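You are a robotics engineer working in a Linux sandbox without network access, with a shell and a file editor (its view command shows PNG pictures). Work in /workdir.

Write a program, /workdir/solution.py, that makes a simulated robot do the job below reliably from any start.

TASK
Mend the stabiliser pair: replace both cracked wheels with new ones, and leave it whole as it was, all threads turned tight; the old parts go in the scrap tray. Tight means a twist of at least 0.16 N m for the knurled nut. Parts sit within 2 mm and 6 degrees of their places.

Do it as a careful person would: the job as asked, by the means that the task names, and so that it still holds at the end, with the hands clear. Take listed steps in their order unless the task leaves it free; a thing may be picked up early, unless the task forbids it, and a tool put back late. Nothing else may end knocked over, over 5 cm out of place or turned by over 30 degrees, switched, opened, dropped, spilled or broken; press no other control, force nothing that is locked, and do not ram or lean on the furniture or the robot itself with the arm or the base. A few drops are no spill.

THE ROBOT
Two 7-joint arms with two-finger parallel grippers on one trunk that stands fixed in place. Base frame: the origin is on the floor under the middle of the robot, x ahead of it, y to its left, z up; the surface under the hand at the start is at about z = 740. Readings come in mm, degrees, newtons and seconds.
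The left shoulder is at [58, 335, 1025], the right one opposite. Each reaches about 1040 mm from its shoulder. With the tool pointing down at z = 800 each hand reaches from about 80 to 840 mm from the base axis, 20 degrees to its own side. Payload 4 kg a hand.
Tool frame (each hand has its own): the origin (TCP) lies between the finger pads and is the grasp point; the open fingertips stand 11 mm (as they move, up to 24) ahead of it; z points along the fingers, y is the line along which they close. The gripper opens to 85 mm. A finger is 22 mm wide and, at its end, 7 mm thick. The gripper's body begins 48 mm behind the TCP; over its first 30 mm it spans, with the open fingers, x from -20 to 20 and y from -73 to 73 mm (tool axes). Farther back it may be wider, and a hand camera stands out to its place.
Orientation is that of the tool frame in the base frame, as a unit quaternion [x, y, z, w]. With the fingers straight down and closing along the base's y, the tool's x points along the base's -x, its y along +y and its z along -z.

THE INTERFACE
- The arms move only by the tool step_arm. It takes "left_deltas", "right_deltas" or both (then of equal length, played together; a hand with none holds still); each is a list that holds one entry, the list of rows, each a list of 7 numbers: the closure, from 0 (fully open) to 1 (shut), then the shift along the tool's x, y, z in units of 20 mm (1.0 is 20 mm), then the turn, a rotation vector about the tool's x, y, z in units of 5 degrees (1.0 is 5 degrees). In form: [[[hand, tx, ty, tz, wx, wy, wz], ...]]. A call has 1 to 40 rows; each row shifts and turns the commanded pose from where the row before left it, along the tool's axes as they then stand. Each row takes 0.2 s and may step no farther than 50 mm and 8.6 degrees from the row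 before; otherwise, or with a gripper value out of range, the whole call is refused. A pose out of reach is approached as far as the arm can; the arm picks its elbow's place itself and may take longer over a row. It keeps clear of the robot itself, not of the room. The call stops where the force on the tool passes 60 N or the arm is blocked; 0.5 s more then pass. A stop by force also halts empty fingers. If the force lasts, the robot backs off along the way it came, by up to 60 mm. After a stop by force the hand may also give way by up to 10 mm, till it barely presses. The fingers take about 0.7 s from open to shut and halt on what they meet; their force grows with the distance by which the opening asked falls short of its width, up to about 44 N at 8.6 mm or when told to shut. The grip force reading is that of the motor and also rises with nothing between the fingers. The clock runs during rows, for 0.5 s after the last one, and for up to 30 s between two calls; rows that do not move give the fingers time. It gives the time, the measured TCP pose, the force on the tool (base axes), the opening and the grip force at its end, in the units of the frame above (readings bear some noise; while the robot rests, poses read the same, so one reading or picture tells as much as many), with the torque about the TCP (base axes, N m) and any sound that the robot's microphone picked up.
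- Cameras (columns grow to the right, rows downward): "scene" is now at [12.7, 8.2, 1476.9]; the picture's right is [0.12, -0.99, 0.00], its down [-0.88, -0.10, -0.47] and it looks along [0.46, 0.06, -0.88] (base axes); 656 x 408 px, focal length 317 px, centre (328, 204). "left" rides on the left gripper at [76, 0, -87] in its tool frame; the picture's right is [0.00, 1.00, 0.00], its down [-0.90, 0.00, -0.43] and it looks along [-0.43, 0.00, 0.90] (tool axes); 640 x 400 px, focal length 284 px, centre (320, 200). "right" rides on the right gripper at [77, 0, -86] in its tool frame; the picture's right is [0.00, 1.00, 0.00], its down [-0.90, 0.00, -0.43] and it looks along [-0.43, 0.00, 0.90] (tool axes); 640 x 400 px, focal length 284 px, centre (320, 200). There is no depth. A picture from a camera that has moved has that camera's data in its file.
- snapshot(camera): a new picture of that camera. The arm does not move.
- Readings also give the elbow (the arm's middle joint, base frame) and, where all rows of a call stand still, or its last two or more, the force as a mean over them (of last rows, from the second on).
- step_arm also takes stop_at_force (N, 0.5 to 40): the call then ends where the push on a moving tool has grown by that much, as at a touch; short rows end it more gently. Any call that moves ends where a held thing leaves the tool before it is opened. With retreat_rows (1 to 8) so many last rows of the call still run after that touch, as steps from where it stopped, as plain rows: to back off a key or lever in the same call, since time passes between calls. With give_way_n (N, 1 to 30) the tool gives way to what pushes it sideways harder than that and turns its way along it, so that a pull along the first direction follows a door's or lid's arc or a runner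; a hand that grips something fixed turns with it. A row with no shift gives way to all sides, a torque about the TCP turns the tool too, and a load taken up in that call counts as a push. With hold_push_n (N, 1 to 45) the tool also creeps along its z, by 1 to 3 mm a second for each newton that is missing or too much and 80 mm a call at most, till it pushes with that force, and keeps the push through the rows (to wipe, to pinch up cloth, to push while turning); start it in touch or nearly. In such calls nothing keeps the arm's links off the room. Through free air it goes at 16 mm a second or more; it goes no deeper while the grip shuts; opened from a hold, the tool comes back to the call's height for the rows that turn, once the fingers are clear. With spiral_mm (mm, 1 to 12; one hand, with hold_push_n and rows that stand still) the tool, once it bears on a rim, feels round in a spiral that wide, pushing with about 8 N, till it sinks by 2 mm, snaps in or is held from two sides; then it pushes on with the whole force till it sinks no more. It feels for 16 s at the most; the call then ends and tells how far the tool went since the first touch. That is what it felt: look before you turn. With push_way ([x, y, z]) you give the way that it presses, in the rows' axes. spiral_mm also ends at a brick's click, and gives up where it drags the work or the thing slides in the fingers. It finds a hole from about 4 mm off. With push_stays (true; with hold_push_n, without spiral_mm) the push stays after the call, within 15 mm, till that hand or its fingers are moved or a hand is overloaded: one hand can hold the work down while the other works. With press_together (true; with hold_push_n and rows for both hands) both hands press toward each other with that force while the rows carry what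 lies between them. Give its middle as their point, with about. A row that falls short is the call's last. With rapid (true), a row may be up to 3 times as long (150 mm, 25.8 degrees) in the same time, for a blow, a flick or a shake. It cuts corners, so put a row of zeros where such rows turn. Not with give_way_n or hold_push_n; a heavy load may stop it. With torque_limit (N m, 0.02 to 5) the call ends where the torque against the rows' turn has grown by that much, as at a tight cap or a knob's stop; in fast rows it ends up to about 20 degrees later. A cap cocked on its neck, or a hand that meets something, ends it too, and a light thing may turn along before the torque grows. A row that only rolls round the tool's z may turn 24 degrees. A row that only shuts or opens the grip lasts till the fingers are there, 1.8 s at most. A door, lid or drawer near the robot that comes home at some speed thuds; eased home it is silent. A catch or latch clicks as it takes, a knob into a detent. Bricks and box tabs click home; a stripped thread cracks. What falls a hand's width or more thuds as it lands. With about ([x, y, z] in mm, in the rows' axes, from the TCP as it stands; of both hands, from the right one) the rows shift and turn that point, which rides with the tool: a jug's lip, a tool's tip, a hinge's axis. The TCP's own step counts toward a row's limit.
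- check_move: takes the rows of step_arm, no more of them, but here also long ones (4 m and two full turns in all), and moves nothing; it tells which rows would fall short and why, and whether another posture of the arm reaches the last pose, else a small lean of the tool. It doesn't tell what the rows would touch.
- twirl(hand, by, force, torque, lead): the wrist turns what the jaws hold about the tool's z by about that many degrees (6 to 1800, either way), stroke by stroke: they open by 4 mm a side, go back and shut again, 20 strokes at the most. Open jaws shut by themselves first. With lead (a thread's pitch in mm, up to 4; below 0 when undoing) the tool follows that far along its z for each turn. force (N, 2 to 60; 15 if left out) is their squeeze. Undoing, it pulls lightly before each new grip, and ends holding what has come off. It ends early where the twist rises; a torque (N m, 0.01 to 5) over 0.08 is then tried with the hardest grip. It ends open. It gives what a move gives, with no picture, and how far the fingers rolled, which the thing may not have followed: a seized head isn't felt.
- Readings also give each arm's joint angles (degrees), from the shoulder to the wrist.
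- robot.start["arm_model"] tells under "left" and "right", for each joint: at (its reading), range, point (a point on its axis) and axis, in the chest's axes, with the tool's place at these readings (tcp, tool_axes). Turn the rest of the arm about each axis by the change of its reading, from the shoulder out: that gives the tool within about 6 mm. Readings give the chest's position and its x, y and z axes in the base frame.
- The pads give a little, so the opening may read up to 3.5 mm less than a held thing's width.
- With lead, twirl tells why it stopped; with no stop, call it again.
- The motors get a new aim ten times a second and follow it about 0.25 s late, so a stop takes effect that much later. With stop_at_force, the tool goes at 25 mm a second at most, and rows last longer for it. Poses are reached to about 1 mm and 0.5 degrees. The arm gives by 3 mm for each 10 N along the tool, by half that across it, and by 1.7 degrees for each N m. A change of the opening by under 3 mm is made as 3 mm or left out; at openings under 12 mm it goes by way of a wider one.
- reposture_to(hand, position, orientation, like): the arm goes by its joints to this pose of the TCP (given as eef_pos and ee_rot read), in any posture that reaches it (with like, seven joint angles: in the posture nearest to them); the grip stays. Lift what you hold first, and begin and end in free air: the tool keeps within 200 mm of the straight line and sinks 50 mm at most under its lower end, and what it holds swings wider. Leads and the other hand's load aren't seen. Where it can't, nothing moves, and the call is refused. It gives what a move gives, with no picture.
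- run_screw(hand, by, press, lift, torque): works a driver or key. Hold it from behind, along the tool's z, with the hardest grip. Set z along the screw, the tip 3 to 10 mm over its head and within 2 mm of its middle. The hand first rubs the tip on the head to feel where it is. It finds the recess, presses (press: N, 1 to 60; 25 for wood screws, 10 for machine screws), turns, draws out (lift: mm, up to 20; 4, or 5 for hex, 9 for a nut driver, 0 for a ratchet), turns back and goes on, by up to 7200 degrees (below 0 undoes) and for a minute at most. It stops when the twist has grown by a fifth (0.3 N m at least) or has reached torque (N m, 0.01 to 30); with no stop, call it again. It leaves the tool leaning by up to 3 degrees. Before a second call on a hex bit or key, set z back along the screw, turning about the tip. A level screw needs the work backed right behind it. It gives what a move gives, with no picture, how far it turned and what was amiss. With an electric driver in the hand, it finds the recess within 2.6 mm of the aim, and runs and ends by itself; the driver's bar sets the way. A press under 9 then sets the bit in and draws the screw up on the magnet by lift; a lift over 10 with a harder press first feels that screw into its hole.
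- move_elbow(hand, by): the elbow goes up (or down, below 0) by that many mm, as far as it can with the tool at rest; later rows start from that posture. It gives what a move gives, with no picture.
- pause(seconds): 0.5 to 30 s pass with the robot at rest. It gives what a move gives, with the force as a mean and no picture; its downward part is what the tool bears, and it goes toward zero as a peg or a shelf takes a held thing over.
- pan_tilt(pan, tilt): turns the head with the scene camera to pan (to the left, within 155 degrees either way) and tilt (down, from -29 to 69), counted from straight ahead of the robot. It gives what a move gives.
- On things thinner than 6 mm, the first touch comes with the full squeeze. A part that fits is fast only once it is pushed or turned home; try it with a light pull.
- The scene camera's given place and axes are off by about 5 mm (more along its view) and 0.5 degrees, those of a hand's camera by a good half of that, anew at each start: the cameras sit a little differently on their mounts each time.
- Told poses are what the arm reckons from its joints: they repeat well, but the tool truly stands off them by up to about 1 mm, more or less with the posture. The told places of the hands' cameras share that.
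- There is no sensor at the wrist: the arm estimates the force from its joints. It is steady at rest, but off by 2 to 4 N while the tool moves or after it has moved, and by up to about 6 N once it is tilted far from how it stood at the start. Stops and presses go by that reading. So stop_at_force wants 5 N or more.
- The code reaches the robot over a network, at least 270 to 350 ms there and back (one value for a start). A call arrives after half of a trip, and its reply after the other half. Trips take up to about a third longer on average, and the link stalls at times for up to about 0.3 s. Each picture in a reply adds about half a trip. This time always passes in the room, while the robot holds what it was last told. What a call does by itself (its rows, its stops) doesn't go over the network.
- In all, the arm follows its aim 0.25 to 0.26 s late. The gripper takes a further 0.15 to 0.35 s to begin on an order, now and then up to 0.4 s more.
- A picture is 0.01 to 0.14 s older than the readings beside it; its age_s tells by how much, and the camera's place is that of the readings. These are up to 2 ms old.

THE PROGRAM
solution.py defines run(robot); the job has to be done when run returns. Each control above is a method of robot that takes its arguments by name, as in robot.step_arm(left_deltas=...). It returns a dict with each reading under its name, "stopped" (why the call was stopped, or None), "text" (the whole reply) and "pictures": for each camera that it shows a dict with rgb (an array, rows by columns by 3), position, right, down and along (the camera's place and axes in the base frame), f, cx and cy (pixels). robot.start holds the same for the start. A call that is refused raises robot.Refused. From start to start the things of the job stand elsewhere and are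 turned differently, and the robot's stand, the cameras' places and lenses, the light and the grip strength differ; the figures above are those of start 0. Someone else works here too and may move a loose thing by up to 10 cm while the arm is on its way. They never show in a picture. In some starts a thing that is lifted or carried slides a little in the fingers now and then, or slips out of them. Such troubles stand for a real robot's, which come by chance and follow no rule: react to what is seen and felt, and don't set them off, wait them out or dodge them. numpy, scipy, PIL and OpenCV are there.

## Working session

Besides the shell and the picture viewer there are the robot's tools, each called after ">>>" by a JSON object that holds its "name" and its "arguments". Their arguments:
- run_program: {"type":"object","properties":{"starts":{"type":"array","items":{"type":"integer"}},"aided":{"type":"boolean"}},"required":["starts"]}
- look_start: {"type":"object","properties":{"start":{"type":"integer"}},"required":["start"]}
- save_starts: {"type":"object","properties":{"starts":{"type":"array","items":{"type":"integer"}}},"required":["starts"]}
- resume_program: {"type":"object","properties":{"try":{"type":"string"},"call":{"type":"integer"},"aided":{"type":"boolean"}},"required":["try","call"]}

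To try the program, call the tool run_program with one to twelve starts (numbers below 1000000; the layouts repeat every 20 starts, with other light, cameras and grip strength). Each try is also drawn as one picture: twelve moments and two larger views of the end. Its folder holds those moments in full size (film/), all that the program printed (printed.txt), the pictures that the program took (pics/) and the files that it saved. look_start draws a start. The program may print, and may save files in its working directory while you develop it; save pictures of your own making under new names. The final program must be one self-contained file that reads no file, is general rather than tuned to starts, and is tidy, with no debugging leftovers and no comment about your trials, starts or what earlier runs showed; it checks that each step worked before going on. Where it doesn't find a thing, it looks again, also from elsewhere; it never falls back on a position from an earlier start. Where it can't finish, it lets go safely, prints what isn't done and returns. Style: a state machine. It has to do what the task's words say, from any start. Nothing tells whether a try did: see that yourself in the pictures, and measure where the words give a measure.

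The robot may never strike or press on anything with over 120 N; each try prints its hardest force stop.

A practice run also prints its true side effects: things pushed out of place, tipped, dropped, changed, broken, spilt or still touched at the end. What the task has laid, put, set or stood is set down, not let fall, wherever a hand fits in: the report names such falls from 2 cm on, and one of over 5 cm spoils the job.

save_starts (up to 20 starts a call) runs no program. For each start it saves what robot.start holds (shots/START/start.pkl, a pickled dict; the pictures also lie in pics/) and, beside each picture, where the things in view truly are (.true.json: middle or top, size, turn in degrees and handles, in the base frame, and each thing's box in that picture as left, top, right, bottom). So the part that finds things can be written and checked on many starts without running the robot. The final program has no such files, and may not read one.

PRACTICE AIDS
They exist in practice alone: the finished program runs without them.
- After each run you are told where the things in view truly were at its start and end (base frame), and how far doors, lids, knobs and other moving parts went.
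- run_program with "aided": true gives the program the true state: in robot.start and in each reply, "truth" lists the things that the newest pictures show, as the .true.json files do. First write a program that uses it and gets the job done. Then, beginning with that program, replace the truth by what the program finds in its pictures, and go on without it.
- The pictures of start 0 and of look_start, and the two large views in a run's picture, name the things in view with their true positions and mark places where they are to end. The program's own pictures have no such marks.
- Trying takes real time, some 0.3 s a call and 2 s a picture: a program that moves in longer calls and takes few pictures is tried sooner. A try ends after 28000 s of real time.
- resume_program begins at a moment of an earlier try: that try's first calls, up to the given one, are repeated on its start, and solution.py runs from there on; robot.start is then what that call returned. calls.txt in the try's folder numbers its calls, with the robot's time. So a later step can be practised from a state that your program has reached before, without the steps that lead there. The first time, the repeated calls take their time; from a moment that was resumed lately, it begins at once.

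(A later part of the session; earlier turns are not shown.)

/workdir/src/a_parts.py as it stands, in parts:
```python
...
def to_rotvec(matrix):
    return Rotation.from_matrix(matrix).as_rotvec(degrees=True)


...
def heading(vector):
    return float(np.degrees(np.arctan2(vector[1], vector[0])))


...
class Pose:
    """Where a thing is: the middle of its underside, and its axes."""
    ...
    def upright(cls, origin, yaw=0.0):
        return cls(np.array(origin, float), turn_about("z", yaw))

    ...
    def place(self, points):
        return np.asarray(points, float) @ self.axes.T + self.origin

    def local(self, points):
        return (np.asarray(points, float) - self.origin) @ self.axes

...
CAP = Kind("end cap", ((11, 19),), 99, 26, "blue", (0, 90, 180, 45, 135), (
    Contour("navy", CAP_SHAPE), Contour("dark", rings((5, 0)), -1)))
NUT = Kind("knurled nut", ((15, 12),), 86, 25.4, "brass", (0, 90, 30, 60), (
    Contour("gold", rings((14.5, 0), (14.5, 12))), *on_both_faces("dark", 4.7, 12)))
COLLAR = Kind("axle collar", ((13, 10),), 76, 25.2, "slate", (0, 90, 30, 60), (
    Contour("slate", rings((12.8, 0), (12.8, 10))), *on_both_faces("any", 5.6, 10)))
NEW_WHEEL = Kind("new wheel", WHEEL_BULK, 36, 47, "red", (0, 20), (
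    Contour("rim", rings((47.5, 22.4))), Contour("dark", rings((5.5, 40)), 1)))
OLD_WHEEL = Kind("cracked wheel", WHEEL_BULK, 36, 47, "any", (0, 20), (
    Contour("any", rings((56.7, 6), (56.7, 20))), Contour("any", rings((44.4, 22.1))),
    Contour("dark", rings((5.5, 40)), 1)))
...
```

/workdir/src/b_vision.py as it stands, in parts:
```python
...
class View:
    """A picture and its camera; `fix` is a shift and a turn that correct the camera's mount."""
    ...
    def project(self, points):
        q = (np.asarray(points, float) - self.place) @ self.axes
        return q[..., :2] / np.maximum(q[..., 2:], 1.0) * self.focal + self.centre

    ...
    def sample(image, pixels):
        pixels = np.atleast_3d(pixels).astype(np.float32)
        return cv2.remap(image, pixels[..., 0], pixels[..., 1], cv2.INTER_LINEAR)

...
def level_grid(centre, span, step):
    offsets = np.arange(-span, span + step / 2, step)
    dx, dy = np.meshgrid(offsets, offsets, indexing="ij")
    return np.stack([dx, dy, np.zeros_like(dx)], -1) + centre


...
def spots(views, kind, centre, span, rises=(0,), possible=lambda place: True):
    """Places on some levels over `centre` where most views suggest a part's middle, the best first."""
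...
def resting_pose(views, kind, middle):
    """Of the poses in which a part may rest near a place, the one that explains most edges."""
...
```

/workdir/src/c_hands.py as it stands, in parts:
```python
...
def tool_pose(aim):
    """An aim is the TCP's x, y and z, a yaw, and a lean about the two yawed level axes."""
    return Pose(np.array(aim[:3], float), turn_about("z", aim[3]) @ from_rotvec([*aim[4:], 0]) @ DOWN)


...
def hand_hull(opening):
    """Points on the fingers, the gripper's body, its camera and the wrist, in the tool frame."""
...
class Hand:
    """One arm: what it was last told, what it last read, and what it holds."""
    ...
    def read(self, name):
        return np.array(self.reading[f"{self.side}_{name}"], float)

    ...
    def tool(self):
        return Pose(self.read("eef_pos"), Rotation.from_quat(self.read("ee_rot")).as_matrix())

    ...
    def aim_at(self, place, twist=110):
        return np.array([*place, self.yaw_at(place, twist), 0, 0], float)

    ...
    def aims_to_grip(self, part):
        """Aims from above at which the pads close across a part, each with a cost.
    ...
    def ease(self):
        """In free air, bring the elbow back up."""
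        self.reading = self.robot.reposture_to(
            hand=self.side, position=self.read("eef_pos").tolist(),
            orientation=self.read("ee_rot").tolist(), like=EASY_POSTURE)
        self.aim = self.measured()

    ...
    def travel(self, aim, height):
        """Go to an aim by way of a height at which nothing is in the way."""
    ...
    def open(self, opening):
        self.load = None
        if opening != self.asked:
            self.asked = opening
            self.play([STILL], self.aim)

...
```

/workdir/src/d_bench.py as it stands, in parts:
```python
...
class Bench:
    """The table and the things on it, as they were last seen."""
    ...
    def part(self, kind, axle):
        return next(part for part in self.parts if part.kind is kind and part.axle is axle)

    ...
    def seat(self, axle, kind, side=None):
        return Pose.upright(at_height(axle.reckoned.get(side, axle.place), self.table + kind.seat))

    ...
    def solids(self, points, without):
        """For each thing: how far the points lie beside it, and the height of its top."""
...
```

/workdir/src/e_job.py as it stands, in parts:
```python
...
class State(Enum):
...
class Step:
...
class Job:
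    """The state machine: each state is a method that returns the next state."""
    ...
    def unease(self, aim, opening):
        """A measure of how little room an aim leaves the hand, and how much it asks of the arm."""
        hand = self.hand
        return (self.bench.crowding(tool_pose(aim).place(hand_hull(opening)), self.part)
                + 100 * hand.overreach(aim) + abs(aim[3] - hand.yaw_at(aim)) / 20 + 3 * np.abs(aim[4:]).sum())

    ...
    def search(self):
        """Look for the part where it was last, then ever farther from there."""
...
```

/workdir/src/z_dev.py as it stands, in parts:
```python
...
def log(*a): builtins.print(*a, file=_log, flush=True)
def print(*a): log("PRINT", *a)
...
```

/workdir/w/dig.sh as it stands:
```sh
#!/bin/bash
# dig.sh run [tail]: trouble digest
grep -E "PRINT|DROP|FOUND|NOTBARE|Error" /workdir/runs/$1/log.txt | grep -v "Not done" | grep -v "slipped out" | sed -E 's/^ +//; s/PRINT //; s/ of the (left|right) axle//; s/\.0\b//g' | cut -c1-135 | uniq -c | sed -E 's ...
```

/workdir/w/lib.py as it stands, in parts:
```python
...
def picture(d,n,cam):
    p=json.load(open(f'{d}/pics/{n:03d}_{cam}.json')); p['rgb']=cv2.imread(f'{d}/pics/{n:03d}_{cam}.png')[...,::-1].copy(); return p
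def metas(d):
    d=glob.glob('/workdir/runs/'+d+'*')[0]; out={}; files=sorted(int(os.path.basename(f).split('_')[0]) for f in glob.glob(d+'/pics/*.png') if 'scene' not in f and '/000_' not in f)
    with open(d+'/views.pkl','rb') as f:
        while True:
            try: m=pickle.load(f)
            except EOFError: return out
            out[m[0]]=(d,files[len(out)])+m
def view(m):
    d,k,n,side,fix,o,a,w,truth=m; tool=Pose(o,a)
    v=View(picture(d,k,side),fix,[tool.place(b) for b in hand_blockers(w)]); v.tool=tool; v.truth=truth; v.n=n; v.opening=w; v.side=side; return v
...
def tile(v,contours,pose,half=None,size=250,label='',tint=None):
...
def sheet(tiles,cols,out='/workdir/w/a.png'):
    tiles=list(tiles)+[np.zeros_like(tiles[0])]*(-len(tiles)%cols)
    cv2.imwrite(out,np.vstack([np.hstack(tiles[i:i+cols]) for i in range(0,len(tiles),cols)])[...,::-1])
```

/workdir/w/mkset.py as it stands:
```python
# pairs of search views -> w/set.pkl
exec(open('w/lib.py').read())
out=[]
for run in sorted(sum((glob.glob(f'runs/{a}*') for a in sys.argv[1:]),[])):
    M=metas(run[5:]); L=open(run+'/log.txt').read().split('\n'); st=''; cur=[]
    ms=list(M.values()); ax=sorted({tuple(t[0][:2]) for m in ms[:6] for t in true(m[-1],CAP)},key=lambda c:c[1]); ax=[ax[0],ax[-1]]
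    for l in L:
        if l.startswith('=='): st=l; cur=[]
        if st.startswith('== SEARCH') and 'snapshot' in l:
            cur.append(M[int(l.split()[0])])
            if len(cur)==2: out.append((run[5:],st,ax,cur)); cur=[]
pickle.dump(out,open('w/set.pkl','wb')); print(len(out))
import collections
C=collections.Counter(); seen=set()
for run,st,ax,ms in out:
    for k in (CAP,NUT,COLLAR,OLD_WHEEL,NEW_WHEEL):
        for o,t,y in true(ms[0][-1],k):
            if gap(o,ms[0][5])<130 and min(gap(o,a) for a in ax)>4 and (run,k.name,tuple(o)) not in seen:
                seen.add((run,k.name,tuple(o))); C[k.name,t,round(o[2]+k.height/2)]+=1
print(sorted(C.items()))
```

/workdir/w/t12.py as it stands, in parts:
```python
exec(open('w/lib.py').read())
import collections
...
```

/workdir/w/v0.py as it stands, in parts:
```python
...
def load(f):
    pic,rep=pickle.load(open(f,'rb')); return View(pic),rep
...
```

```bash
cd /workdir && for s in 26 27; do echo "--- $s"; w/dig.sh 016_start$s 70 | cut -c1-110; done
```

```text
--- 26
Calibrate: the left arm did not get where it was sent.
DROP knurled nut near [312.3, 112.3, 893.4]
FOUND knurled nut  at [275.6, 120.1, 746] tilt 0 TRUE off [0.4, -0.1, 0] tilt 0
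DROP axle collar near [429.8, 205, 893.1]
FOUND axle collar  at [273.9, 361.6, 765.2] tilt 35 TRUE off [301.1, -101.6, -12.2] tilt 90
Grip: the axle collar is no longer there.
FOUND axle collar  at [264, 280.7, 763.8] tilt 44 TRUE off [311, -20.7, -10.8] tilt 90
Grip: the axle collar is no longer there.
FOUND axle collar  at [276.6, 360, 766.7] tilt 36 TRUE off [298.4, -100, -13.7] tilt 90
Grip: the axle collar is no longer there.
FOUND axle collar  at [574.6, 260.3, 753] tilt 90 TRUE off [0.4, -0.3, 0] tilt 90
FOUND new wheel  at [283.5, 320.3, 760] tilt 0 TRUE off [0.5, 0.7, 0] tilt 0
DROP new wheel near [338.6, 228.8, 915.1]
FOUND new wheel  at [316.4, 276.3, 760] tilt 0 TRUE off [1.6, -0.3, 0] tilt 0
FOUND axle collar  at [392, 431.8, 745] tilt 0 TRUE off [1, -0.8, 0] tilt 0
FOUND axle collar  at [401, 442.4, 753] tilt 90 TRUE off [1, -0.4, 0] tilt 90
Lift: the axle collar lay askew and is stood up first.
FOUND axle collar  at [392.8, 433.2, 745] tilt 0 TRUE off [1.2, -0.2, 0] tilt 180
DROP axle collar near [394.6, 247.1, 893.6]
FOUND axle collar  at [393.4, 310.3, 745] tilt 0
DROP axle collar near [394.7, 134.3, 893.4]
FOUND axle collar  at [395.8, 165.9, 798] tilt 0 TRUE off [0.2, -0.9, 1] tilt 180
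DROP knurled nut near [333.9, 133, 892.9]
FOUND knurled nut  at [315.5, 120.7, 746] tilt 0 TRUE off [0.5, -0.7, 0] tilt 180
DROP knurled nut near [341.8, 125.7, 893.8]
FOUND knurled nut  at [329.8, 123.9, 746] tilt 0 TRUE off [0.2, -0.9, 0] tilt 0
Grip: the fingers met something by the knurled nut.
FOUND knurled nut  at [329.9, 123.9, 746] tilt 0 TRUE off [0.1, -0.9, 0] tilt 0
Slide_on: the knurled nut does not go on.
Park: the knurled nut does not stand where it was put.
FOUND knurled nut  at [271.1, 100.9, 755] tilt 90 TRUE off [-0.1, -0.9, 0] tilt 90
Lift: the knurled nut lay askew and is stood up first.
FOUND knurled nut  at [269.9, 130.9, 746] tilt 0 TRUE off [0.1, -0.9, 0] tilt 0
DROP end cap near [393.1, 206.1, 894.1]
FOUND end cap  at [467, 61.8, 767.6] tilt 114 TRUE off [-72, -96.8, 80.4] tilt 0
Grip: the end cap is no longer there.
FOUND end cap  at [471.6, 25.9, 758.3] tilt 73 TRUE off [-76.6, -60.9, 89.7] tilt 0
Grip: the end cap is no longer there.
FOUND end cap  at [691.5, -133, 771.7] tilt 133 TRUE off [-296.5, 98, 76.3] tilt 0
Grip: the end cap is no longer there.
FOUND end cap  at [691.7, -131.2, 771.9] tilt 133 TRUE off [-296.7, 96.2, 76.1] tilt 0
Grip: the end cap is no longer there.
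FOUND end cap  at [375.9, 480, 749.5] tilt 0 TRUE off [0.1, -0, -0.5] tilt 0
DROP end cap near [379.1, 404.1, 894.3]
FOUND end cap  at [401.3, 415.5, 749.5] tilt 180 TRUE off [0.7, -0.5, 0.5] tilt 180
Lift: the end cap lay askew and is stood up first.
FOUND end cap  at [391.1, 435.1, 751] tilt 90 TRUE off [0.9, -0.1, 0] tilt 90
Lift: the end cap lay askew and is stood up first.
FOUND end cap  at [385.8, 439.6, 749.5] tilt 0 TRUE off [0.2, -0.6, -0.5] tilt 0
--- 27
DROP axle collar near [457.9, 108.9, 892.6]
FOUND axle collar  at [457.4, 112.1, 798.3] tilt 0 TRUE off [0.6, 0.9, 0.7] tilt 180
Grip: the left arm did not get where it was sent.
FOUND new wheel  at [344.5, 354.3, 759.4] tilt 0 TRUE off [0.5, 1.7, 0.6] tilt 0
DROP new wheel near [418.5, 152, 914.8]
FOUND new wheel  at [388.3, 215, 769.1] tilt 9 TRUE off [0.7, 1, -0.1] tilt 9
Lift: the new wheel lay askew and is stood up first.
DROP axle collar near [475.1, 141.9, 892.4]
FOUND axle collar  at [481.3, 277.3, 744.4] tilt 0 TRUE off [-0.3, 1.7, 0.6] tilt 180
DROP axle collar near [465.9, 200.1, 892.1]
FOUND axle collar  at [464.2, 226.2, 744.4] tilt 0 TRUE off [0.8, 0.8, 0.6] tilt 180
DROP knurled nut near [415, 85.8, 892.5]
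FOUND knurled nut  at [362, 87.6, 745.4] tilt 0 TRUE off [1, 0.4, 0.6] tilt 0
DROP knurled nut near [445, 83.5, 894.1]
FOUND knurled nut  at [259.5, 78.4, 745.4] tilt 0
Slide_on: the knurled nut does not take the thread this way up.
FOUND knurled nut  at [323.5, 89.3, 745.4] tilt 180 TRUE off [0.5, 0.7, 0.6] tilt 180
Lift: the knurled nut lay askew and is stood up first.
FOUND knurled nut  at [324.7, 88.5, 754.4] tilt 90 TRUE off [0.3, 0.5, 0.6] tilt 90
Lift: the knurled nut lay askew and is stood up first.
FOUND knurled nut  at [322.5, 110.4, 745.4] tilt 0 TRUE off [0.5, 0.6, 0.6] tilt 0
DROP end cap near [444.7, 153.4, 893.8]
FOUND end cap  at [515.5, 15.2, 768.1] tilt 73 TRUE off [-70.5, -100.2, 79.9] tilt 0
Grip: the end cap is no longer there.
FOUND end cap  at [518.5, -114.1, 767.8] tilt 77 TRUE off [-73.5, 29.1, 80.2] tilt 0
Grip: the end cap is no longer there.
FOUND end cap  at [518.2, -114, 767.8] tilt 75 TRUE off [-73.2, 29, 80.2] tilt 0
Grip: the end cap is no longer there.
FOUND end cap  at [516.6, 10, 766.9] tilt 32 TRUE off [-71.6, -95, 81.1] tilt 0
Grip: the end cap is no longer there.
FOUND end cap  at [515.9, 14.9, 768.4] tilt 68 TRUE off [-70.9, -99.9, 79.6] tilt 0
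Grip: the end cap is no longer there.
FOUND end cap  at [517.4, 9.7, 765.5] tilt 41 TRUE off [-72.4, -94.7, 82.5] tilt 0
Grip: the end cap is no longer there.
FOUND end cap  at [438.1, 510.9, 748.9] tilt 0 TRUE off [-0.1, 1.1, 0.1] tilt 0
DROP end cap near [443.1, 239.3, 893.6]
FOUND end cap  at [436.7, 302.9, 748.9] tilt 0 TRUE off [0.3, 1.1, 0.1] tilt 0
FOUND end cap  at [436.7, 302.8, 748.9] tilt 0 TRUE off [0.3, 1.2, 0.1] tilt 0
```

```bash
cd /workdir && echo 21; grep -m1 -B7 "fingers met" runs/016_start21/log.txt | grep -v snapshot | cut -c1-220; echo 23;  grep -m1 -B5 "Park: the right" runs/016_start23/log.txt | grep -v snapshot| cut -c1-400; echo 24; grep -A14 "DROP new wheel" runs/016_start24/log.txt | grep -E "rest|DROP" | cut -c1-200; echo 29; grep -m1 -B6 "fingers met" runs/016_start29/log.txt | grep -v snapshot | cut -c1-220; grep -m1 -B1 "Search: the right arm" runs/016_start29/log.txt | cut -c1-400;  grep -m1 -B1 "Search: the left arm" runs/016_start32/log.txt | cut -c1-400
```

```text
21
 240 t572 r n31 c0.00 d[-8.0, -11.8, 0.8] w-250  p [331.0, -146.3, 891.6] F [1.1, 0.7, 0.6] T 0.16 o 85.1 q [21, 16, -16, 121, 7, 43, 117]  
 241 t573 r n2 c0.00 d[0.0, 0.0, 66.8] w0  p [331.5, -146.3, 825.4] F [2.5, 0.0, -0.9] T 0.16 o 85.1 q [25, 25, -11, 126, 10, 30, 114]  
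 242 t574 r n1 c0.46 d[0.0, 0.0, 0.0] w0  p [331.2, -146.6, 825.1] F [2.2, -0.2, -1.2] T 0.13 o 46.4 q [25, 25, -11, 126, 10, 30, 114]  
    SEEN grip axle collar True q 1.0 shift [-0.1, -0.1] at [330.5, -145.9, 744.5] tilt 0 TRUE off [0.5, -0.1, 0.5] tilt 0
 244 t576 r n1 c0.46 d[0.1, -0.1, 15.0] w0  p [331.2, -146.4, 809.8] F [0.6, 0.0, 0.5] T 0.06 o 46.4 q [26, 27, -10, 127, 11, 27, 113]  
 245 t579 r n15 c0.46 d[0.0, 0.0, 45.0] w0 {'stop_at_force': 7.0} p [331.3, -145.6, 783.4] F [0.9, 0.4, 2.4] T -0.01 o 46.4 q [28, 31, -9, 128, 13, 21, 111] the force on the tool changed by 
PRINT Grip: the fingers met something by the axle collar of the right axle.
23
 444 t1055 r n1 c1.00 d[-0.5, 0.0, 2.2] w0  p [304.4, -78.6, 890.5] F [-1.3, -1.2, 1.0] T 0.12 o 29.6 q [66, 15, 14, 124, 11, 36, -68]  
 446 t1056 r n1 c1.00 d[0.5, 0.0, -2.2] w0  p [304.5, -78.5, 892.4] F [-1.5, -1.5, 0.3] T 0.02 o 29.6 q [66, 15, 14, 124, 11, 36, -68]  
 447 t1060 r n6 c1.00 d[0.0, 0.0, 0.0] w0  p [304.5, -78.6, 892.4] F [-1.0, -1.2, 3.9] T 0.13 o 29.6 q [118, 40, 33, 138, 71, 41, -165]  
 448 t1061 r n3 c1.00 d[-76.5, 0.0, 44.1] w0  p [304.5, -78.6, 892.3] F [-1.0, -1.1, 3.9] T 0.12 o 29.6 q [118, 40, 32, 138, 71, 41, -165]  ["right hand out of reach, approached as far as the arm can: row 1 (row 1: the arm would meet the robot's body; short by 29.0 mm and 0.0 degrees)"]
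PRINT Park: the right arm did not get where it was sent.
24
    DROP new wheel near [395.5, -184.7, 915.4]
29
 173 t514 l n2 c0.00 d[-0.0, 15.7, 58.6] w0  p [530.9, 325.1, 831.1] F [-0.3, 1.3, -1.9] T -0.07 o 85.2 q [16, 41, 11, 91, 6, 56, -36]  
 174 t516 l n1 c0.46 d[0.0, 0.0, 0.0] w0  p [530.8, 325.1, 831.3] F [-0.3, 1.2, -2.0] T -0.08 o 46.5 q [16, 41, 11, 91, 6, 56, -36]  
    SEEN grip axle collar True q 0.7 shift [-0.0, 0.1] at [526.5, 329.7, 752.7] tilt 90 TRUE off [0.5, -0.7, 0.3] tilt 90
 176 t517 l n1 c0.46 d[0.0, 3.7, 14.5] w0  p [530.3, 325.0, 816.0] F [0.1, 0.7, -1.5] T 0.05 o 46.5 q [16, 43, 11, 92, 6, 54, -36]  
 177 t521 l n15 c0.46 d[-0.0, 11.6, 43.5] w0 {'stop_at_force': 7.0} p [530.5, 325.1, 778.0] F [0.4, 1.1, 0.4] T 0.03 o 46.5 q [16, 47, 11, 93, 6, 49, -37] the force on the tool changed by 
PRINT Grip: the fingers met something by the axle collar of the left axle.
 446 t1739 r n15 c1.00 d[415.1, 197.2, 117.6] w-117  p [704.6, -26.6, 899.4] F [-2.8, 0.0, 0.3] T -0.01 o 0.0 q [25, 75, -11, 1, 11, 104, 114]  ['right hand out of reach, approached as far as the arm can: row 15 (row 15: joint 4 at its end (1 is at the shoulder); short by 35.0 mm and 7.0 degrees)']
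PRINT Search: the right arm did not get where it was sent.
 1034 t2250 l n35 c0.51 d[1.5, 5.1, -0.2] w258  p [519.6, -157.0, 890.1] F [-0.4, 1.5, 0.9] T -0.11 o 41.9 q [42, 76, 17, 3, -28, 111, -96]  ['left hand out of reach, approached as far as the arm can: row 6 (row 6: joint 4 at its end (1 is at the shoulder); short by 1.0 mm and 3.0 degrees)']
PRINT Search: the left arm did not get where it was sent.
```

```bash
cd /workdir && cat > w/slips.py <<'E'
import re,glob,sys
for f in sorted(sum((glob.glob(f'/workdir/runs/{a}*/log.txt') for a in sys.argv[1:]),[])):
    L=open(f).read().split('\n'); t0=None
    for i,l in enumerate(L):
        m=re.match(r'== LIFT.* t ([\d.]+)',l)
        if m: t0=float(m[1]); z0=re.findall(r' p (\[.*?\])',' '.join(L[i-3:i]))[-1:]
        if 'slipped out' in l and not any('DROP' in x for x in L[i-3:i]):
            p=[x for x in L[i-3:i] if ' p [' in x][-1]; t=float(re.search(r' t(\d+)',p)[1])
            nxt=[x for x in L[i:i+400] if 'FOUND' in x][:1]
            print(f.split('/')[-2],l[6:].replace(' slipped out of the fingers.',''),'dt',round(t-t0) if t0 else None,z0,'->',re.search(r' p (\[.*?\])',p)[1],nxt[0].split('FOUND')[1].split('TRUE')[0][-42:] if nxt else '')
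E
python w/slips.py 010 011 012 013 015 016; grep -m1 -B2 "Calibrate: the left" runs/016_start26/log.txt | cut -c1-420; grep -m1 -B2 "Grip: the left arm" runs/016_start27/log.txt | cut -c1-420
```

```text
011_start4 PARK: the knurled nut slipped out of the fingers dt 7 ['[394.7, -15.9, 865.4]'] -> [326.9, 20.6, 894.0] 
011_start5 LIFT: the axle collar slipped out of the fingers dt 3 ['[394.8, 134.7, 840.3]'] -> [395.4, 134.9, 854.9] 
011_start7 LIFT: the cracked wheel slipped out of the fingers dt 4 ['[444.5, -85.1, 823.0]'] -> [444.9, -84.8, 865.5] 
012_start12 Lift: the knurled nut dt 1 ['[444.7, -135.9, 864.4]'] -> [444.7, -136.0, 883.7]  mounted at [444.4, -135.8, 840.7] tilt 0 
013_start16 Park: the axle collar dt 15 ['[371.1, -242.8, 769.8]'] -> [502.3, -230.7, 910.7] ollar  at [437.0, -230.0, 760.8] tilt 100 
013_start17 Lift: the knurled nut dt 1 ['[444.3, -36.3, 864.7]'] -> [444.8, -36.8, 883.9] t mounted at [444.9, -36.1, 840.7] tilt 0 
013_start18 Park: the axle collar dt 4 ['[395.1, -135.4, 840.9]'] -> [394.7, -135.6, 885.6]  mounted at [394.9, -135.9, 820.8] tilt 0 
013_start9 Park: the end cap dt 6 ['[594.9, 85.0, 865.3]'] -> [571.1, 126.4, 861.5] ap mounted at [594.3, 84.2, 849.2] tilt 0 
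013_start9 Park: the end cap dt 5 ['[595.3, 83.6, 865.5]'] -> [533.7, 188.0, 893.3] ap mounted at [594.7, 84.6, 849.2] tilt 0 
013_start9 Park: the end cap dt 6 ['[595.5, 83.9, 866.4]'] -> [536.1, 186.8, 894.1] ap mounted at [594.7, 84.6, 849.2] tilt 0 
013_start9 Park: the end cap dt 5 ['[594.9, 84.6, 866.6]'] -> [535.4, 188.0, 892.9] ap mounted at [594.7, 84.6, 849.2] tilt 0 
013_start9 Park: the end cap dt 6 ['[595.1, 84.6, 866.5]'] -> [533.5, 189.7, 896.5] ap mounted at [594.7, 84.6, 849.2] tilt 0 
013_start9 Park: the end cap dt 6 ['[595.3, 84.1, 866.7]'] -> [534.8, 188.8, 895.9] ap mounted at [594.7, 84.6, 849.2] tilt 0 
013_start9 Park: the end cap dt 5 ['[594.8, 84.3, 866.0]'] -> [536.6, 184.6, 893.1] ap mounted at [594.7, 84.6, 849.2] tilt 0 
013_start9 Park: the end cap dt 5 ['[595.1, 84.5, 865.8]'] -> [533.6, 184.9, 904.4] end cap  at [594.0, 93.0, 850.0] tilt 111 
015_start30 Slide_on: the new wheel dt 4 ['[563.7, 300.8, 786.8]'] -> [563.7, 300.8, 915.3] ew wheel  at [539.9, 284.2, 759.6] tilt 0 
016_start23 Slide_on: the new wheel dt 3 ['[593.4, 263.9, 787.4]'] -> [593.7, 263.7, 917.4] ew wheel  at [597.1, 261.1, 759.9] tilt 0 
016_start24 Park: the knurled nut dt 3 ['[443.4, -289.1, 765.4]'] -> [442.9, -288.6, 893.9] led nut  at [477.6, -281.3, 745.6] tilt 0 
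016_start26 Slide_on: the axle collar dt 3 ['[392.6, 432.5, 766.2]'] -> [392.3, 431.5, 894.1]  collar  at [401.0, 442.4, 753.0] tilt 90 
016_start27 Slide_on: the end cap dt 3 ['[436.3, 302.9, 765.6]'] -> [436.6, 303.0, 857.1]  end cap  at [436.7, 302.8, 748.9] tilt 0 
 14 t28 snapshot {'camera': 'left'}
 15 t30 l n5 c0.00 d[158.7, -51.5, 0.0] w17  p [393.6, 34.2, 903.0] F [0.9, 1.3, 0.8] T 0.19 o 85.1 q [175, -60, 90, 101, 61, 84, 16]  ['left hand out of reach, approached as far as the arm can: row 4 (row 4: joint 1 at its end (1 is at the shoulder); short by 34.0 mm and 4.0 degrees)']
PRINT Calibrate: the left arm did not get where it was sent.
 163 t440 l n1 c0.46 d[0.3, 0.4, 2.0] w0  p [458.1, 111.8, 820.5] F [0.6, 3.3, 15.7] T 0.05 o 46.7 q [10, 40, -29, 102, 26, 45, 60]  
 164 t442 l n1 c1.00 d[0.0, 0.0, 0.0] w0  p [459.9, 109.9, 822.4] F [-0.6, -0.7, 1.3] T -0.02 o 25.6 q [10, 39, -29, 102, 26, 44, 59] the held thing left the tool; th 
PRINT Grip: the left arm did not get where it was sent.
```

```bash
cd /workdir && grep " l n\|repost" runs/016_start26/log.txt | head -16 | sed -E 's/F \[.*\] T [-0-9.]+ o [0-9.]+//' | cut -c1-150; grep -B4 -m1 "Grip: the left arm" runs/016_start27/log.txt | cut -c1-250; python - <<'E'
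import pickle,numpy as np
for i in range(20):
    s=pickle.load(open(f'/workdir/shots/{i}/start.pkl','rb'))
    print(i,np.round(s['left_eef_pos']),np.round(s['left_joint angles']),np.round(s['right_eef_pos']),np.round(s['right_joint angles']))
E
```

```text
 1 t4 l n19 c0.00 d[-92.4, 15.9, 62.8] w-150  p [440.2, 470.1, 1010.7]  q [113, -24, 117, 97, 23, 73, 29]  
 5 t15 l n13 c0.00 d[-143.7, 342.3, 37.4] w-100  p [392.4, 50.2, 972.7]  q [175, -34, 113, 96, 33, 72, -140]  
 7 t18 l n10 c0.00 d[0.0, 0.0, 60.0] w75  p [391.3, 50.9, 911.7]  q [173, -50, 100, 102, 52, 75, -82]  
 9 t22 l n10 c0.00 d[0.0, 0.0, -60.0] w75  p [392.0, 50.5, 972.0]  q [173, -58, 81, 96, 57, 94, -13]  
 11 t26 l n10 c0.00 d[0.0, 0.0, 60.0] w75  p [392.1, 51.1, 912.4]  q [174, -69, 79, 102, 67, 96, 55]  
 13 t28 l n7 c0.00 d[-59.6, 54.3, 10.0] w-54  p [390.5, 134.8, 902.1]  q [160, -62, 82, 112, 62, 86, 8]  
 15 t30 l n5 c0.00 d[158.7, -51.5, 0.0] w17  p [393.6, 34.2, 903.0]  q [175, -60, 90, 101, 61, 84, 16]  ['left hand out of reach, approached as far as
 16 t34 l n12 c0.00 d[-372.0, -155.5, -107.4] w-81  p [439.9, 469.8, 1009.3]  q [108, -50, 81, 97, 49, 92, 0]  
 17 t42 reposture_to {'hand': 'left', 'position': [439.9, 469.8, 1009.3], 'orientation': [0.967, -0.256, 0.001, -0.001], 'like': [-20, 15, 0, 95, 0, 7
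 18 t46 l n14 c0.00 d[-160.8, 326.6, 35.3] w-107  p [393.7, 49.6, 975.3]  q [65, 23, 35, 95, -14, 66, -103]  
 20 t49 l n10 c0.00 d[0.0, 0.0, 60.0] w75  p [394.1, 50.0, 915.2]  q [51, 25, 16, 101, -9, 55, -34]  
 22 t52 l n10 c0.00 d[0.0, 0.0, -60.0] w75  p [393.8, 49.9, 976.0]  q [40, 21, 0, 94, 0, 65, 33]  
 24 t56 l n10 c0.00 d[0.0, 0.0, 60.0] w75  p [393.9, 49.7, 915.5]  q [29, 26, -16, 100, 8, 55, 101]  
 26 t59 l n7 c0.00 d[-65.8, 46.7, 10.0] w-54  p [392.5, 133.2, 905.5]  q [28, 20, -3, 110, 1, 49, 62]  
 28 t61 l n5 c0.00 d[163.8, -31.8, 0.0] w17  p [395.2, -34.5, 905.5]  q [43, 33, -7, 89, 4, 58, 59]  
 30 t64 l n1 c1.00 d[0.0, 0.0, 0.0] w0  p [395.3, -33.6, 905.9]  q [42, 33, -7, 89, 4, 58, 59]  
 161 t438 l n1 c0.46 d[0.5, 0.1, 2.1] w0  p [458.1, 112.0, 820.6] F [2.6, 1.4, 7.3] T 0.1 o 46.1 q [9, 40, -29, 102, 26, 45, 60]  
 162 t439 l n1 c0.46 d[0.4, 0.4, 2.1] w-0  p [458.0, 111.9, 820.5] F [1.4, 2.7, 11.9] T 0.02 o 46.4 q [10, 40, -29, 102, 26, 45, 60]  
 163 t440 l n1 c0.46 d[0.3, 0.4, 2.0] w0  p [458.1, 111.8, 820.5] F [0.6, 3.3, 15.7] T 0.05 o 46.7 q [10, 40, -29, 102, 26, 45, 60]  
 164 t442 l n1 c1.00 d[0.0, 0.0, 0.0] w0  p [459.9, 109.9, 822.4] F [-0.6, -0.7, 1.3] T -0.02 o 25.6 q [10, 39, -29, 102, 26, 44, 59] the held thing left the tool; th 
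PRINT Grip: the left arm did not get where it was sent.
0 [ 385.  250. 1138.] [-19.   4. -35.  86.   2.  90. 164.] [ 453.  -72. 1078.] [ 21.  23. -18.  73.   7.  85. 141.]
1 [ 452.   81. 1076.] [ 18.  23. -23.  74.   9.  85. 140.] [ 460. -290. 1109.] [-41.  28. -77.  80.  27.  92. 148.]
2 [ 411.  206. 1121.] [-33.  22. -78.  83.  22.  92. 137.] [ 506. -198. 1034.] [-14.  30. -50.  80.  23.  81. 144.]
3 [ 502.  208. 1036.] [-14.  28. -48.  81.  21.  80. 146.] [ 420. -189. 1138.] [-16.  16. -52.  78.  12.  92. 146.]
4 [ 452.   80. 1094.] [ 19.  23. -21.  71.   8.  88. 141.] [ 469. -275. 1069.] [-39.  34. -80.  84.  33.  89. 140.]
5 [ 427.  336. 1129.] [ -53.   38. -102.   82.   38.  104.  139.] [ 374.  -43. 1083.] [ 34.  16. -11.  81.   3.  83. 135.]
6 [ 467.  278. 1090.] [-37.  27. -71.  81.  26.  89. 148.] [ 440. -132. 1055.] [  1.  21. -37.  84.  13.  80. 141.]
7 [ 451.  302. 1113.] [-44.  25. -74.  81.  23.  92. 152.] [ 444. -117. 1050.] [  4.  22. -37.  83.  14.  79. 139.]
8 [ 462.  286. 1094.] [-38.  25. -69.  82.  24.  89. 151.] [ 436. -145. 1057.] [ -4.  20. -42.  85.  14.  80. 141.]
9 [ 496.  222. 1045.] [ -7.  22. -30.  82.  11.  79. 156.] [ 429. -166. 1118.] [ -3.  15. -36.  78.   9.  89. 147.]
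10 [ 393.  239. 1128.] [  3.   5. -13.  87.   1.  89. 164.] [ 443. -126. 1053.] [  2.  22. -39.  83.  14.  80. 139.]
11 [ 428.  167. 1061.] [-18.  23. -62.  88.  20.  82. 136.] [ 399. -230. 1126.] [-41.  20. -80.  85.  19.  92. 142.]
12 [ 515.  175. 1034.] [ -6.  30. -42.  77.  20.  81. 145.] [ 422. -183. 1116.] [-17.  17. -54.  81.  14.  89. 144.]
13 [ 434.  152. 1112.] [  7.  16. -26.  78.   7.  88. 148.] [ 425. -176. 1104.] [-13.  17. -49.  82.  13.  87. 144.]
14 [ 408.  412. 1139.] [  22.    6.   41.   84.   -4.   91. -161.] [ 376.   -8. 1070.] [ 46.  19.   0.  78.  -0.  82. 135.]
15 [ 413.  202. 1098.] [-11.  12. -39.  87.   7.  84. 153.] [ 431. -160. 1067.] [ -6.  18. -43.  86.  12.  81. 143.]
16 [ 400.  227. 1112.] [-16.   8. -38.  87.   5.  86. 158.] [ 442. -130. 1060.] [  2.  21. -37.  83.  13.  81. 140.]
17 [ 389.  245. 1121.] [133. -38.  69.  90.  36. 103. 120.] [ 438. -141. 1087.] [  0.  19. -38.  80.  12.  85. 142.]
18 [ 431.  161. 1092.] [-10.  19. -49.  82.  14.  86. 142.] [ 424. -176. 1112.] [-16.  18. -55.  80.  15.  89. 142.]
19 [ 414.  353. 1086.] [116. -40.  73.  94.  38.  97. 138.] [ 445. -116. 1073.] [  8.  21. -31.  79.  10.  83. 141.]
```

```bash
cd /workdir && cat > w/x2.py <<'E'

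def run(robot):
    f=open("log.txt","w")
    h=Hand(robot,"left"); r=Hand(robot,"right")
    def show(tag): print(tag,h.reading["time_s"],h.read("eef_pos").round(),h.read("joint angles").round(),h.read("elbow").round(),file=f,flush=True)
    for pan,tilt in ((55,50),(90,55)):
        robot.pan_tilt(pan=pan,tilt=tilt); robot.snapshot(camera="scene")
    show("start"); robot.pan_tilt(pan=30,tilt=30)
    h.ease(); show("eased"); print([l for l in h.reading["text"].split("\n") if not l.startswith(("left_","right_","chest","head"))],file=f)
    r.ease()
    r.travel(r.home,1010); h.travel(h.home,1010); show("home")
    r.travel(r.aim_at(np.array([304.,-78,892]),245),900)
    for lean in (0,60):
        a=tool_pose(r.aim); b=tool_pose(np.append(r.aim[:5],lean)); c=tool_pose(np.append(r.aim[:5],lean)-[0,0,130,0,0,0])
        rows=[[1.0,*map(float,p.local(q.origin)/20),*map(float,to_rotvec(p.axes.T@q.axes)/5)] for p,q in ((a,b),(b,c))]
        rep=robot.check_move(right_deltas=[rows]); print({k:v for k,v in rep.items() if k!="pictures"},file=f)
E
cat src/a_parts.py src/b_vision.py src/c_hands.py w/x2.py > solution.py
```

```text
(no output)
```

>>> {"name": "run_program", "arguments": {"starts": [19,4], "aided": true}}

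```text
start 19: the program ran to its end; ended at 34 s after 13 calls; force stops 0; side effects: none; picture: runs/017_start19/film.png
truly, at the start (base frame, mm): new red wheel middle [377.0, 400.0, 760.0], turned 25.0 degrees; axle collar middle [445.0, 135.0, 821.0], turned -90.0 degrees; new red wheel middle [571.0, 476.0, 760.0], turned -140.0 degrees; axle collar middle [445.0, -35.0, 821.0], turned -90.0 degrees; knurled nut middle [445.0, 135.0, 832.0], turned -90.0 degrees; end cap middle [445.0, 135.0, 848.0], turned -90.0 degrees; knurled nut middle [445.0, -35.0, 832.0], turned -90.0 degrees; end cap middle [445.0, -35.0, 848.0], turned -90.0 degrees; cracked wheel middle [445.0, 135.0, 796.0], turned -90.0 degrees; cracked wheel middle [445.0, -35.0, 796.0], turned -90.0 degrees; scrap tray top [469.0, -217.0, 744.0], turned -89.0 degrees; scrap tray middle [469.0, -217.0, 758.0], turned -89.0 degrees
truly, at the end (base frame, mm): new red wheel middle [377.0, 400.0, 760.0], turned 25.0 degrees; axle collar middle [445.0, 135.0, 821.0], turned -90.0 degrees; new red wheel middle [571.0, 476.0, 760.0], turned -140.0 degrees; axle collar middle [445.0, -35.0, 821.0], turned -90.0 degrees; knurled nut middle [445.0, 135.0, 832.0], turned -90.0 degrees; end cap middle [445.0, 135.0, 848.0], turned -90.0 degrees; knurled nut middle [445.0, -35.0, 832.0], turned -90.0 degrees; end cap middle [445.0, -35.0, 848.0], turned -90.0 degrees; cracked wheel middle [445.0, 135.0, 796.0], turned -90.0 degrees; cracked wheel middle [445.0, -35.0, 796.0], turned -90.0 degrees; scrap tray middle [469.0, -217.0, 758.0], turned -89.0 degrees

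start 4: the program ran to its end; ended at 26 s after 13 calls; force stops 0; side effects: none; picture: runs/017_start4/film.png
truly, at the start (base frame, mm): new red wheel middle [294.0, 215.0, 760.0], turned -111.0 degrees; axle collar middle [395.0, -15.0, 821.0], turned -90.0 degrees; new red wheel middle [513.0, 178.0, 760.0], turned 160.0 degrees; axle collar middle [395.0, -185.0, 821.0], turned -90.0 degrees; knurled nut middle [395.0, -15.0, 832.0], turned -90.0 degrees; end cap middle [395.0, -15.0, 848.0], turned -90.0 degrees; knurled nut middle [395.0, -185.0, 832.0], turned -90.0 degrees; end cap middle [395.0, -185.0, 848.0], turned -90.0 degrees; cracked wheel middle [395.0, -15.0, 796.0], turned -90.0 degrees; cracked wheel middle [395.0, -185.0, 796.0], turned -90.0 degrees; scrap tray top [481.0, -461.0, 744.0], turned -62.0 degrees; scrap tray middle [481.0, -461.0, 758.0], turned -62.0 degrees; leaflet middle [742.0, -60.0, 873.0], turned -91.0 degrees
truly, at the end (base frame, mm): new red wheel middle [294.0, 215.0, 760.0], turned -111.0 degrees; axle collar middle [395.0, -15.0, 821.0], turned -90.0 degrees; new red wheel middle [513.0, 178.0, 760.0], turned 160.0 degrees; axle collar middle [395.0, -185.0, 821.0], turned -90.0 degrees; knurled nut middle [395.0, -15.0, 832.0], turned -90.0 degrees; end cap middle [395.0, -15.0, 848.0], turned -90.0 degrees; knurled nut middle [395.0, -185.0, 832.0], turned -90.0 degrees; end cap middle [395.0, -185.0, 848.0], turned -90.0 degrees; cracked wheel middle [395.0, -15.0, 796.0], turned -90.0 degrees; cracked wheel middle [395.0, -185.0, 796.0], turned -90.0 degrees; leaflet middle [742.0, -60.0, 873.0], turned -91.0 degrees; scrap tray middle [481.0, -461.0, 758.0], turned -62.0 degrees
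```

```bash
cd /workdir && cut -c1-700 runs/017_start19/log.txt; head -3 runs/017_start4/log.txt; ls runs/017_start4/pics; python - <<'E'
exec(open('w/lib.py').read())
# plan views at table height
T=[]
for d in ('runs/017_start4','runs/017_start19'):
    g=np.stack(np.meshgrid(np.arange(1400,-400,-4.),np.arange(1600,-400,-4.),indexing='ij'),-1)
    g=np.dstack([g,np.full(g.shape[:2],740.)])
    out=np.zeros(g.shape[:2]+(3,),np.uint8)
    for f in sorted(glob.glob(d+'/pics/*scene.png'))[::-1]:
        v=View(picture(d,int(os.path.basename(f)[:3]),'scene')); px=v.project(g).astype(np.float32)
        im=cv2.remap(v.rgb,px[...,0],px[...,1],cv2.INTER_LINEAR); m=(im.sum(-1)>0)&(((g-v.place)@v.axes)[...,2]>50); out[m]=im[m]
    out=(255*(out/255.)**0.7).astype(np.uint8)
    for y in range(0,1601,200): cv2.putText(out,str(y),(int((1600-y)/4),12),0,0.35,(255,255,0)); out[::6,min(int((1600-y)/4),499)]=255
    T.append(out)
sheet(T,2)
E
```

```text
start 0.0 [ 414.  353. 1086.] [116. -40.  73.  94.  38.  97. 138.] [ 184.  564. 1352.]
eased 16.2 [ 413.  353. 1086.] [ -55.   47. -110.   91.   45.  104.  130.] [ 221.  588. 1316.]
['time_s: 16.2']
home 28.3 [ 442.  470. 1010.] [-62.  27. -63.  94.  25.  74.  25.] [ 139.  500. 1402.]
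{'stopped': None, 'text': 'every row is in reach', 'every row is in reach': '', 'truth': [{'name': 'new red wheel', 'centre': [377.0, 400.0, 760.0], 'size': [115.0, 115.0, 40.0], 'yaw': 25.0, 'tilt': 0, 'foot_top_z': [740.0, 780.0]}, {'name': 'axle collar', 'centre': [445.0, 135.0, 821.0], 'size': [26.0, 26.0, 10.0], 'yaw': -90.0, 'tilt': 0, 'foot_top_z': [816.0, 826.0]}, {'name': 'new red wheel', 'centre': [571.0, 476.0, 760.0], 'size': [115.0, 115.0, 40.0], 'yaw': -140.0, 'tilt': 0, 'foot_top_z': [740.0, 780.0]}, {'name': 'axle collar', 'centre': [445.0, -35.0, 821.0], 'size': [26.0, 26.0, 10.0], 'yaw': -90.0, 'tilt': 0, 'foot_top_z': [816.0, 826.0]}, {'name': 'knurled nut', 'centre': [445
{'stopped': None, 'text': "right hand would fall short: row 2 (row 2: the arm would meet the robot's body; short by 68.0 mm and 0.0 degrees; another posture of the arm reaches the last pose)", 'right hand would fall short': "row 2 (row 2: the arm would meet the robot's body; short by 68.0 mm and 0.0 degrees; another posture of the arm reaches the last pose)", 'truth': [{'name': 'new red wheel', 'centre': [377.0, 400.0, 760.0], 'size': [115.0, 115.0, 40.0], 'yaw': 25.0, 'tilt': 0, 'foot_top_z': [740.0, 780.0]}, {'name': 'axle collar', 'centre': [445.0, 135.0, 821.0], 'size': [26.0, 26.0, 10.0], 'yaw': -90.0, 'tilt': 0, 'foot_top_z': [816.0, 826.0]}, {'name': 'new red wheel', 'centre': [571.0,
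start 0.0 [ 452.   80. 1094.] [ 19.  23. -21.  71.   8.  88. 141.] [ 213.  284. 1414.]
eased 10.1 [ 452.   81. 1094.] [ -2.  34. -66.  70.  30.  94. 123.] [ 288.  347. 1378.]
['time_s: 10.1']
000_left.json
000_left.png
000_right.json
000_right.png
000_scene.json
000_scene.png
002_scene.json
002_scene.png
004_scene.json
004_scene.png
```

View /workdir/w/a.png

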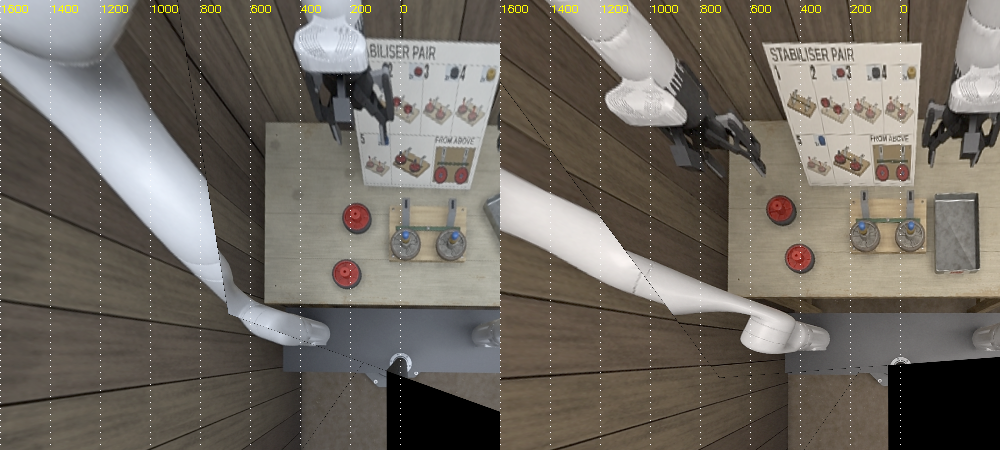

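```bash
cd /workdir && cat > w/t20.py <<'E'
exec(open('w/lib.py').read())
M=metas('016_start21'); v=view(M[243]); T=[tile(v,COLLAR.contours[:1],Pose.upright([330.6,-145.8,739.5]),half=130,size=450)]
M=metas('016_start24'); L=open('runs/016_start24/log.txt').read(); i=L.index('DROP new wheel'); import re
ns=[int(x) for x in re.findall(r'\n (\d+) t\d+ snapshot',L[i:])][:3]; vs=[view(M[n]) for n in ns]
print([t for t in vs[0].truth if 'wheel' in t['name']])
for v in vs[:2]: T.append(tile(v,NEW_WHEEL.contours[:1],Pose.upright([436,-87,773]),half=170,size=450))
sheet(T,3)
print(list(islice(spots(vs,NEW_WHEEL,np.array([395,-185,740])+NEW_WHEEL.middle,150,range(0,104,8)),4)))
print(resting_pose(vs,NEW_WHEEL,np.array([436,-87,795.])))
E
python w/t20.py
```

```text
[{'name': 'new red wheel', 'centre': [294.0, 215.0, 760.0], 'size': [115.0, 115.0, 40.0], 'yaw': -111.0, 'tilt': 0, 'foot_top_z': [740.0, 780.0]}, {'name': 'new red wheel', 'centre': [436.0, -87.0, 793.0], 'size': [115.0, 115.0, 40.0], 'yaw': -164.0, 'tilt': 163, 'foot_top_z': [754.0, 832.0]}, {'name': 'cracked wheel', 'centre': [395.0, -15.0, 796.0], 'size': [115.0, 115.0, 40.0], 'yaw': -88.0, 'tilt': 1, 'foot_top_z': [775.0, 818.0]}, {'name': 'cracked wheel', 'centre': [540.0, -425.0, 764.0], 'size': [115.0, 115.0, 40.0], 'yaw': -121.0, 'tilt': 0, 'foot_top_z': [744.0, 784.0]}]
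[array([448.75, -60.  , 778.4 ])]
(Pose(origin=array([421.84, -89.1 , 776.39]), axes=array([[ 0.89,  0.1 ,  0.44],
       [-0.09,  1.  , -0.04],
       [-0.44,  0.  ,  0.9 ]])), 0.744472086429596)
```

View /workdir/w/a.png

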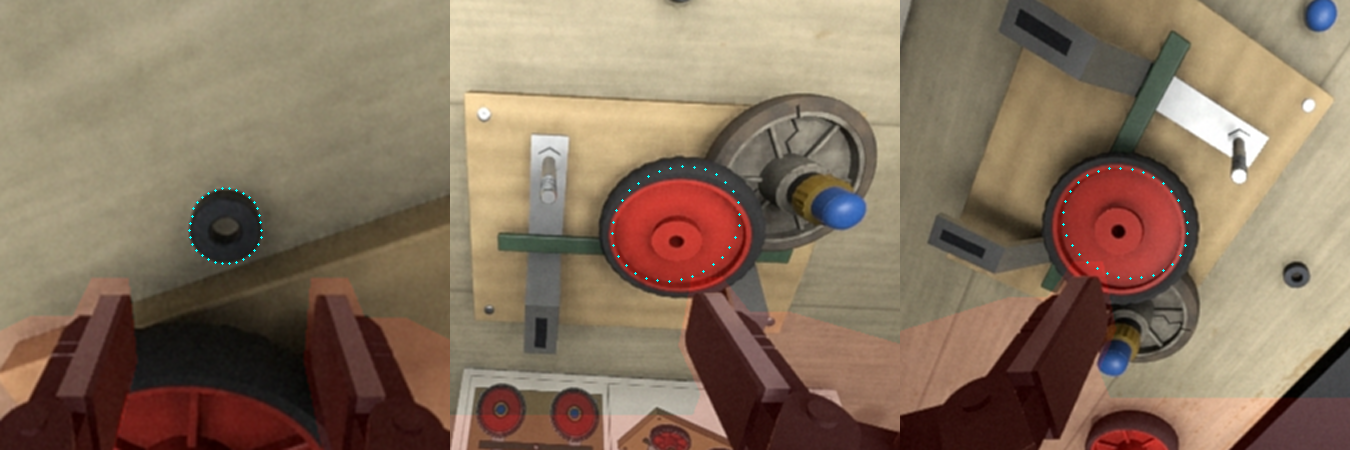

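```bash
cd /workdir && cat > w/t21.py <<'E'
exec(open('w/lib.py').read())
class R: start=pickle.load(open('shots/1/start.pkl','rb'))
j=Job(R); b=j.bench=Bench(np.array([395,-185,852.]),np.array([395,-15,852.])); b.tray=Pose.upright([409,-482,740],-118)
ax=b.axles[0]
b.part(OLD_WHEEL,ax).pose=Pose.upright([469,-508,744]); b.part(NEW_WHEEL,ax).pose=b.seat(ax,NEW_WHEEL); b.part(NUT,ax).pose=Pose.upright([454,-298,740]); b.part(CAP,ax).pose=Pose.upright([394,-289,740])
p=b.part(COLLAR,ax); p.pose=Pose.upright([330.6,-145.8,740]); p.mounted=False; j.steps=[Step(p,State.SLIDE_ON)]
for op in (46,36):
    C=sorted([(c+j.unease(a,op),tuple(a)) for a,c in j.hand.aims_to_grip(p)])
    for c,a in C[:4]:
        a=np.array(a); pts=tool_pose(a).place(hand_hull(op))
        print(op,round(c),a.round(),[round(g,1) for g in (np.maximum(bs,pts[:,2]-t).min() for bs,t in b.solids(pts,p)) if g<10])
M=metas('016_start21'); v=view(M[243]); print(heading(v.tool.axes[:,0]))
g=level_grid(np.array([350,-146,760.]),40,0.5); im=np.dstack([v.sample(v.rgb[...,c].astype(np.float32),v.project(g)) for c in range(3)])
print([int(x) for x in im[60:100:2,20,0]-im[60:100:2,20,2]], g[60:100:2,20,0])
E
python w/t21.py
```

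```text
46 282 [ 331. -146.  765.  -15.    0.    0.] [np.float64(-0.8), np.float64(-1.0)]
46 336 [ 331. -146.  765.    0.    0.    0.] [np.float64(-6.1), np.float64(4.4)]
46 337 [ 331. -146.  765.  -30.    0.    0.] [np.float64(-7.1)]
46 338 [ 331. -146.  765. -180.    0.    0.] [np.float64(-6.1), np.float64(9.0), np.float64(4.4)]
36 279 [ 331. -146.  765.  -30.    0.    0.] [np.float64(8.7), np.float64(-4.6)]
36 315 [ 331. -146.  765.  -15.    0.    0.] [np.float64(-2.5), np.float64(0.3)]
36 327 [ 327. -144.  767.  -30.    0.  -12.] [np.float64(8.3), np.float64(-5.1)]
36 343 [ 327. -144.  767. -210.    0.   12.] [np.float64(8.3), np.float64(6.5), np.float64(-5.1)]
158.43691660434055
[26, 28, 29, 28, 29, 29, 28, 27, 29, 28, 24, 17, 12, 11, 6, 5, 4, 2, 3, 3] [340. 341. 342. 343. 344. 345. 346. 347. 348. 349. 350. 351. 352. 353. 354. 355. 356. 357. 358. 359.]
```

```bash
cd /workdir && cat > w/restq.py <<'E'
import re,glob,sys,collections,numpy as np
R=collections.defaultdict(list)
for f in sorted(sum((glob.glob(f'/workdir/runs/{a}*/log.txt') for a in sys.argv[1:]),[])):
    L=open(f).read().split('\n')
    for i,l in enumerate(L):
        m=re.match(r'\s+FOUND (.*?)  at (\[.*?\]) tilt (\d+)(?: TRUE off (\[.*?\]))?',l)
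        if not m or not m[4]: continue
        at=np.array(eval(m[2])); qs=[]
        for x in L[i-1::-1]:
            r=re.match(r'\s+rest .* q ([\d.]+) at (\[.*?\])',x)
            if not r: break
            if np.linalg.norm(eval(r[2])-at)<7: qs.append(float(r[1]))
        if qs: R[m[1],np.linalg.norm(eval(m[4]))<6].append(max(qs))
for k,v in sorted(R.items()): print(k,sorted(v))
E
python w/restq.py 015 016; sed -i 's/if len(cur)==2:/if len(cur)==(3 if run[5:8]>"013" else 2):/' w/mkset.py; python w/mkset.py 012 013 015 016 | head -1
```

```text
('axle collar', np.False_) [0.61, 0.61, 0.62, 0.62, 0.63, 0.64, 0.66]
('axle collar', np.True_) [0.66, 0.67, 0.68, 0.69, 0.69, 0.74, 0.76, 0.77, 0.77, 0.79, 0.8, 0.85, 0.87, 0.87, 0.89, 0.89, 0.9, 0.9, 0.9, 0.91, 0.92, 0.92, 0.93]
('cracked wheel', np.False_) [0.54, 0.54, 0.55, 0.57, 0.58, 0.59, 0.59, 0.62, 0.62]
('cracked wheel', np.True_) [0.88]
('end cap', np.False_) [0.61, 0.61, 0.61, 0.62, 0.62, 0.63, 0.63, 0.64, 0.64, 0.67, 0.67, 0.67, 0.67, 0.72, 0.74]
('end cap', np.True_) [0.86, 0.95, 0.96, 0.97, 0.99, 0.99, 0.99, 1.0, 1.0, 1.0, 1.0]
('knurled nut', np.True_) [0.77, 0.81, 0.81, 0.82, 0.88, 0.9, 0.91, 0.91, 0.92, 0.92, 0.92, 0.93, 0.95, 0.95, 0.96, 0.96, 0.96, 0.98, 0.99]
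('new wheel', np.True_) [0.61, 0.64, 0.64, 0.71, 0.75, 0.77, 0.8, 0.8, 0.83, 0.86, 0.88, 0.89, 0.9, 0.9, 0.9, 0.92, 0.92, 0.96, 1.0, 1.0, 1.0, 1.0, 1.0]
454
```

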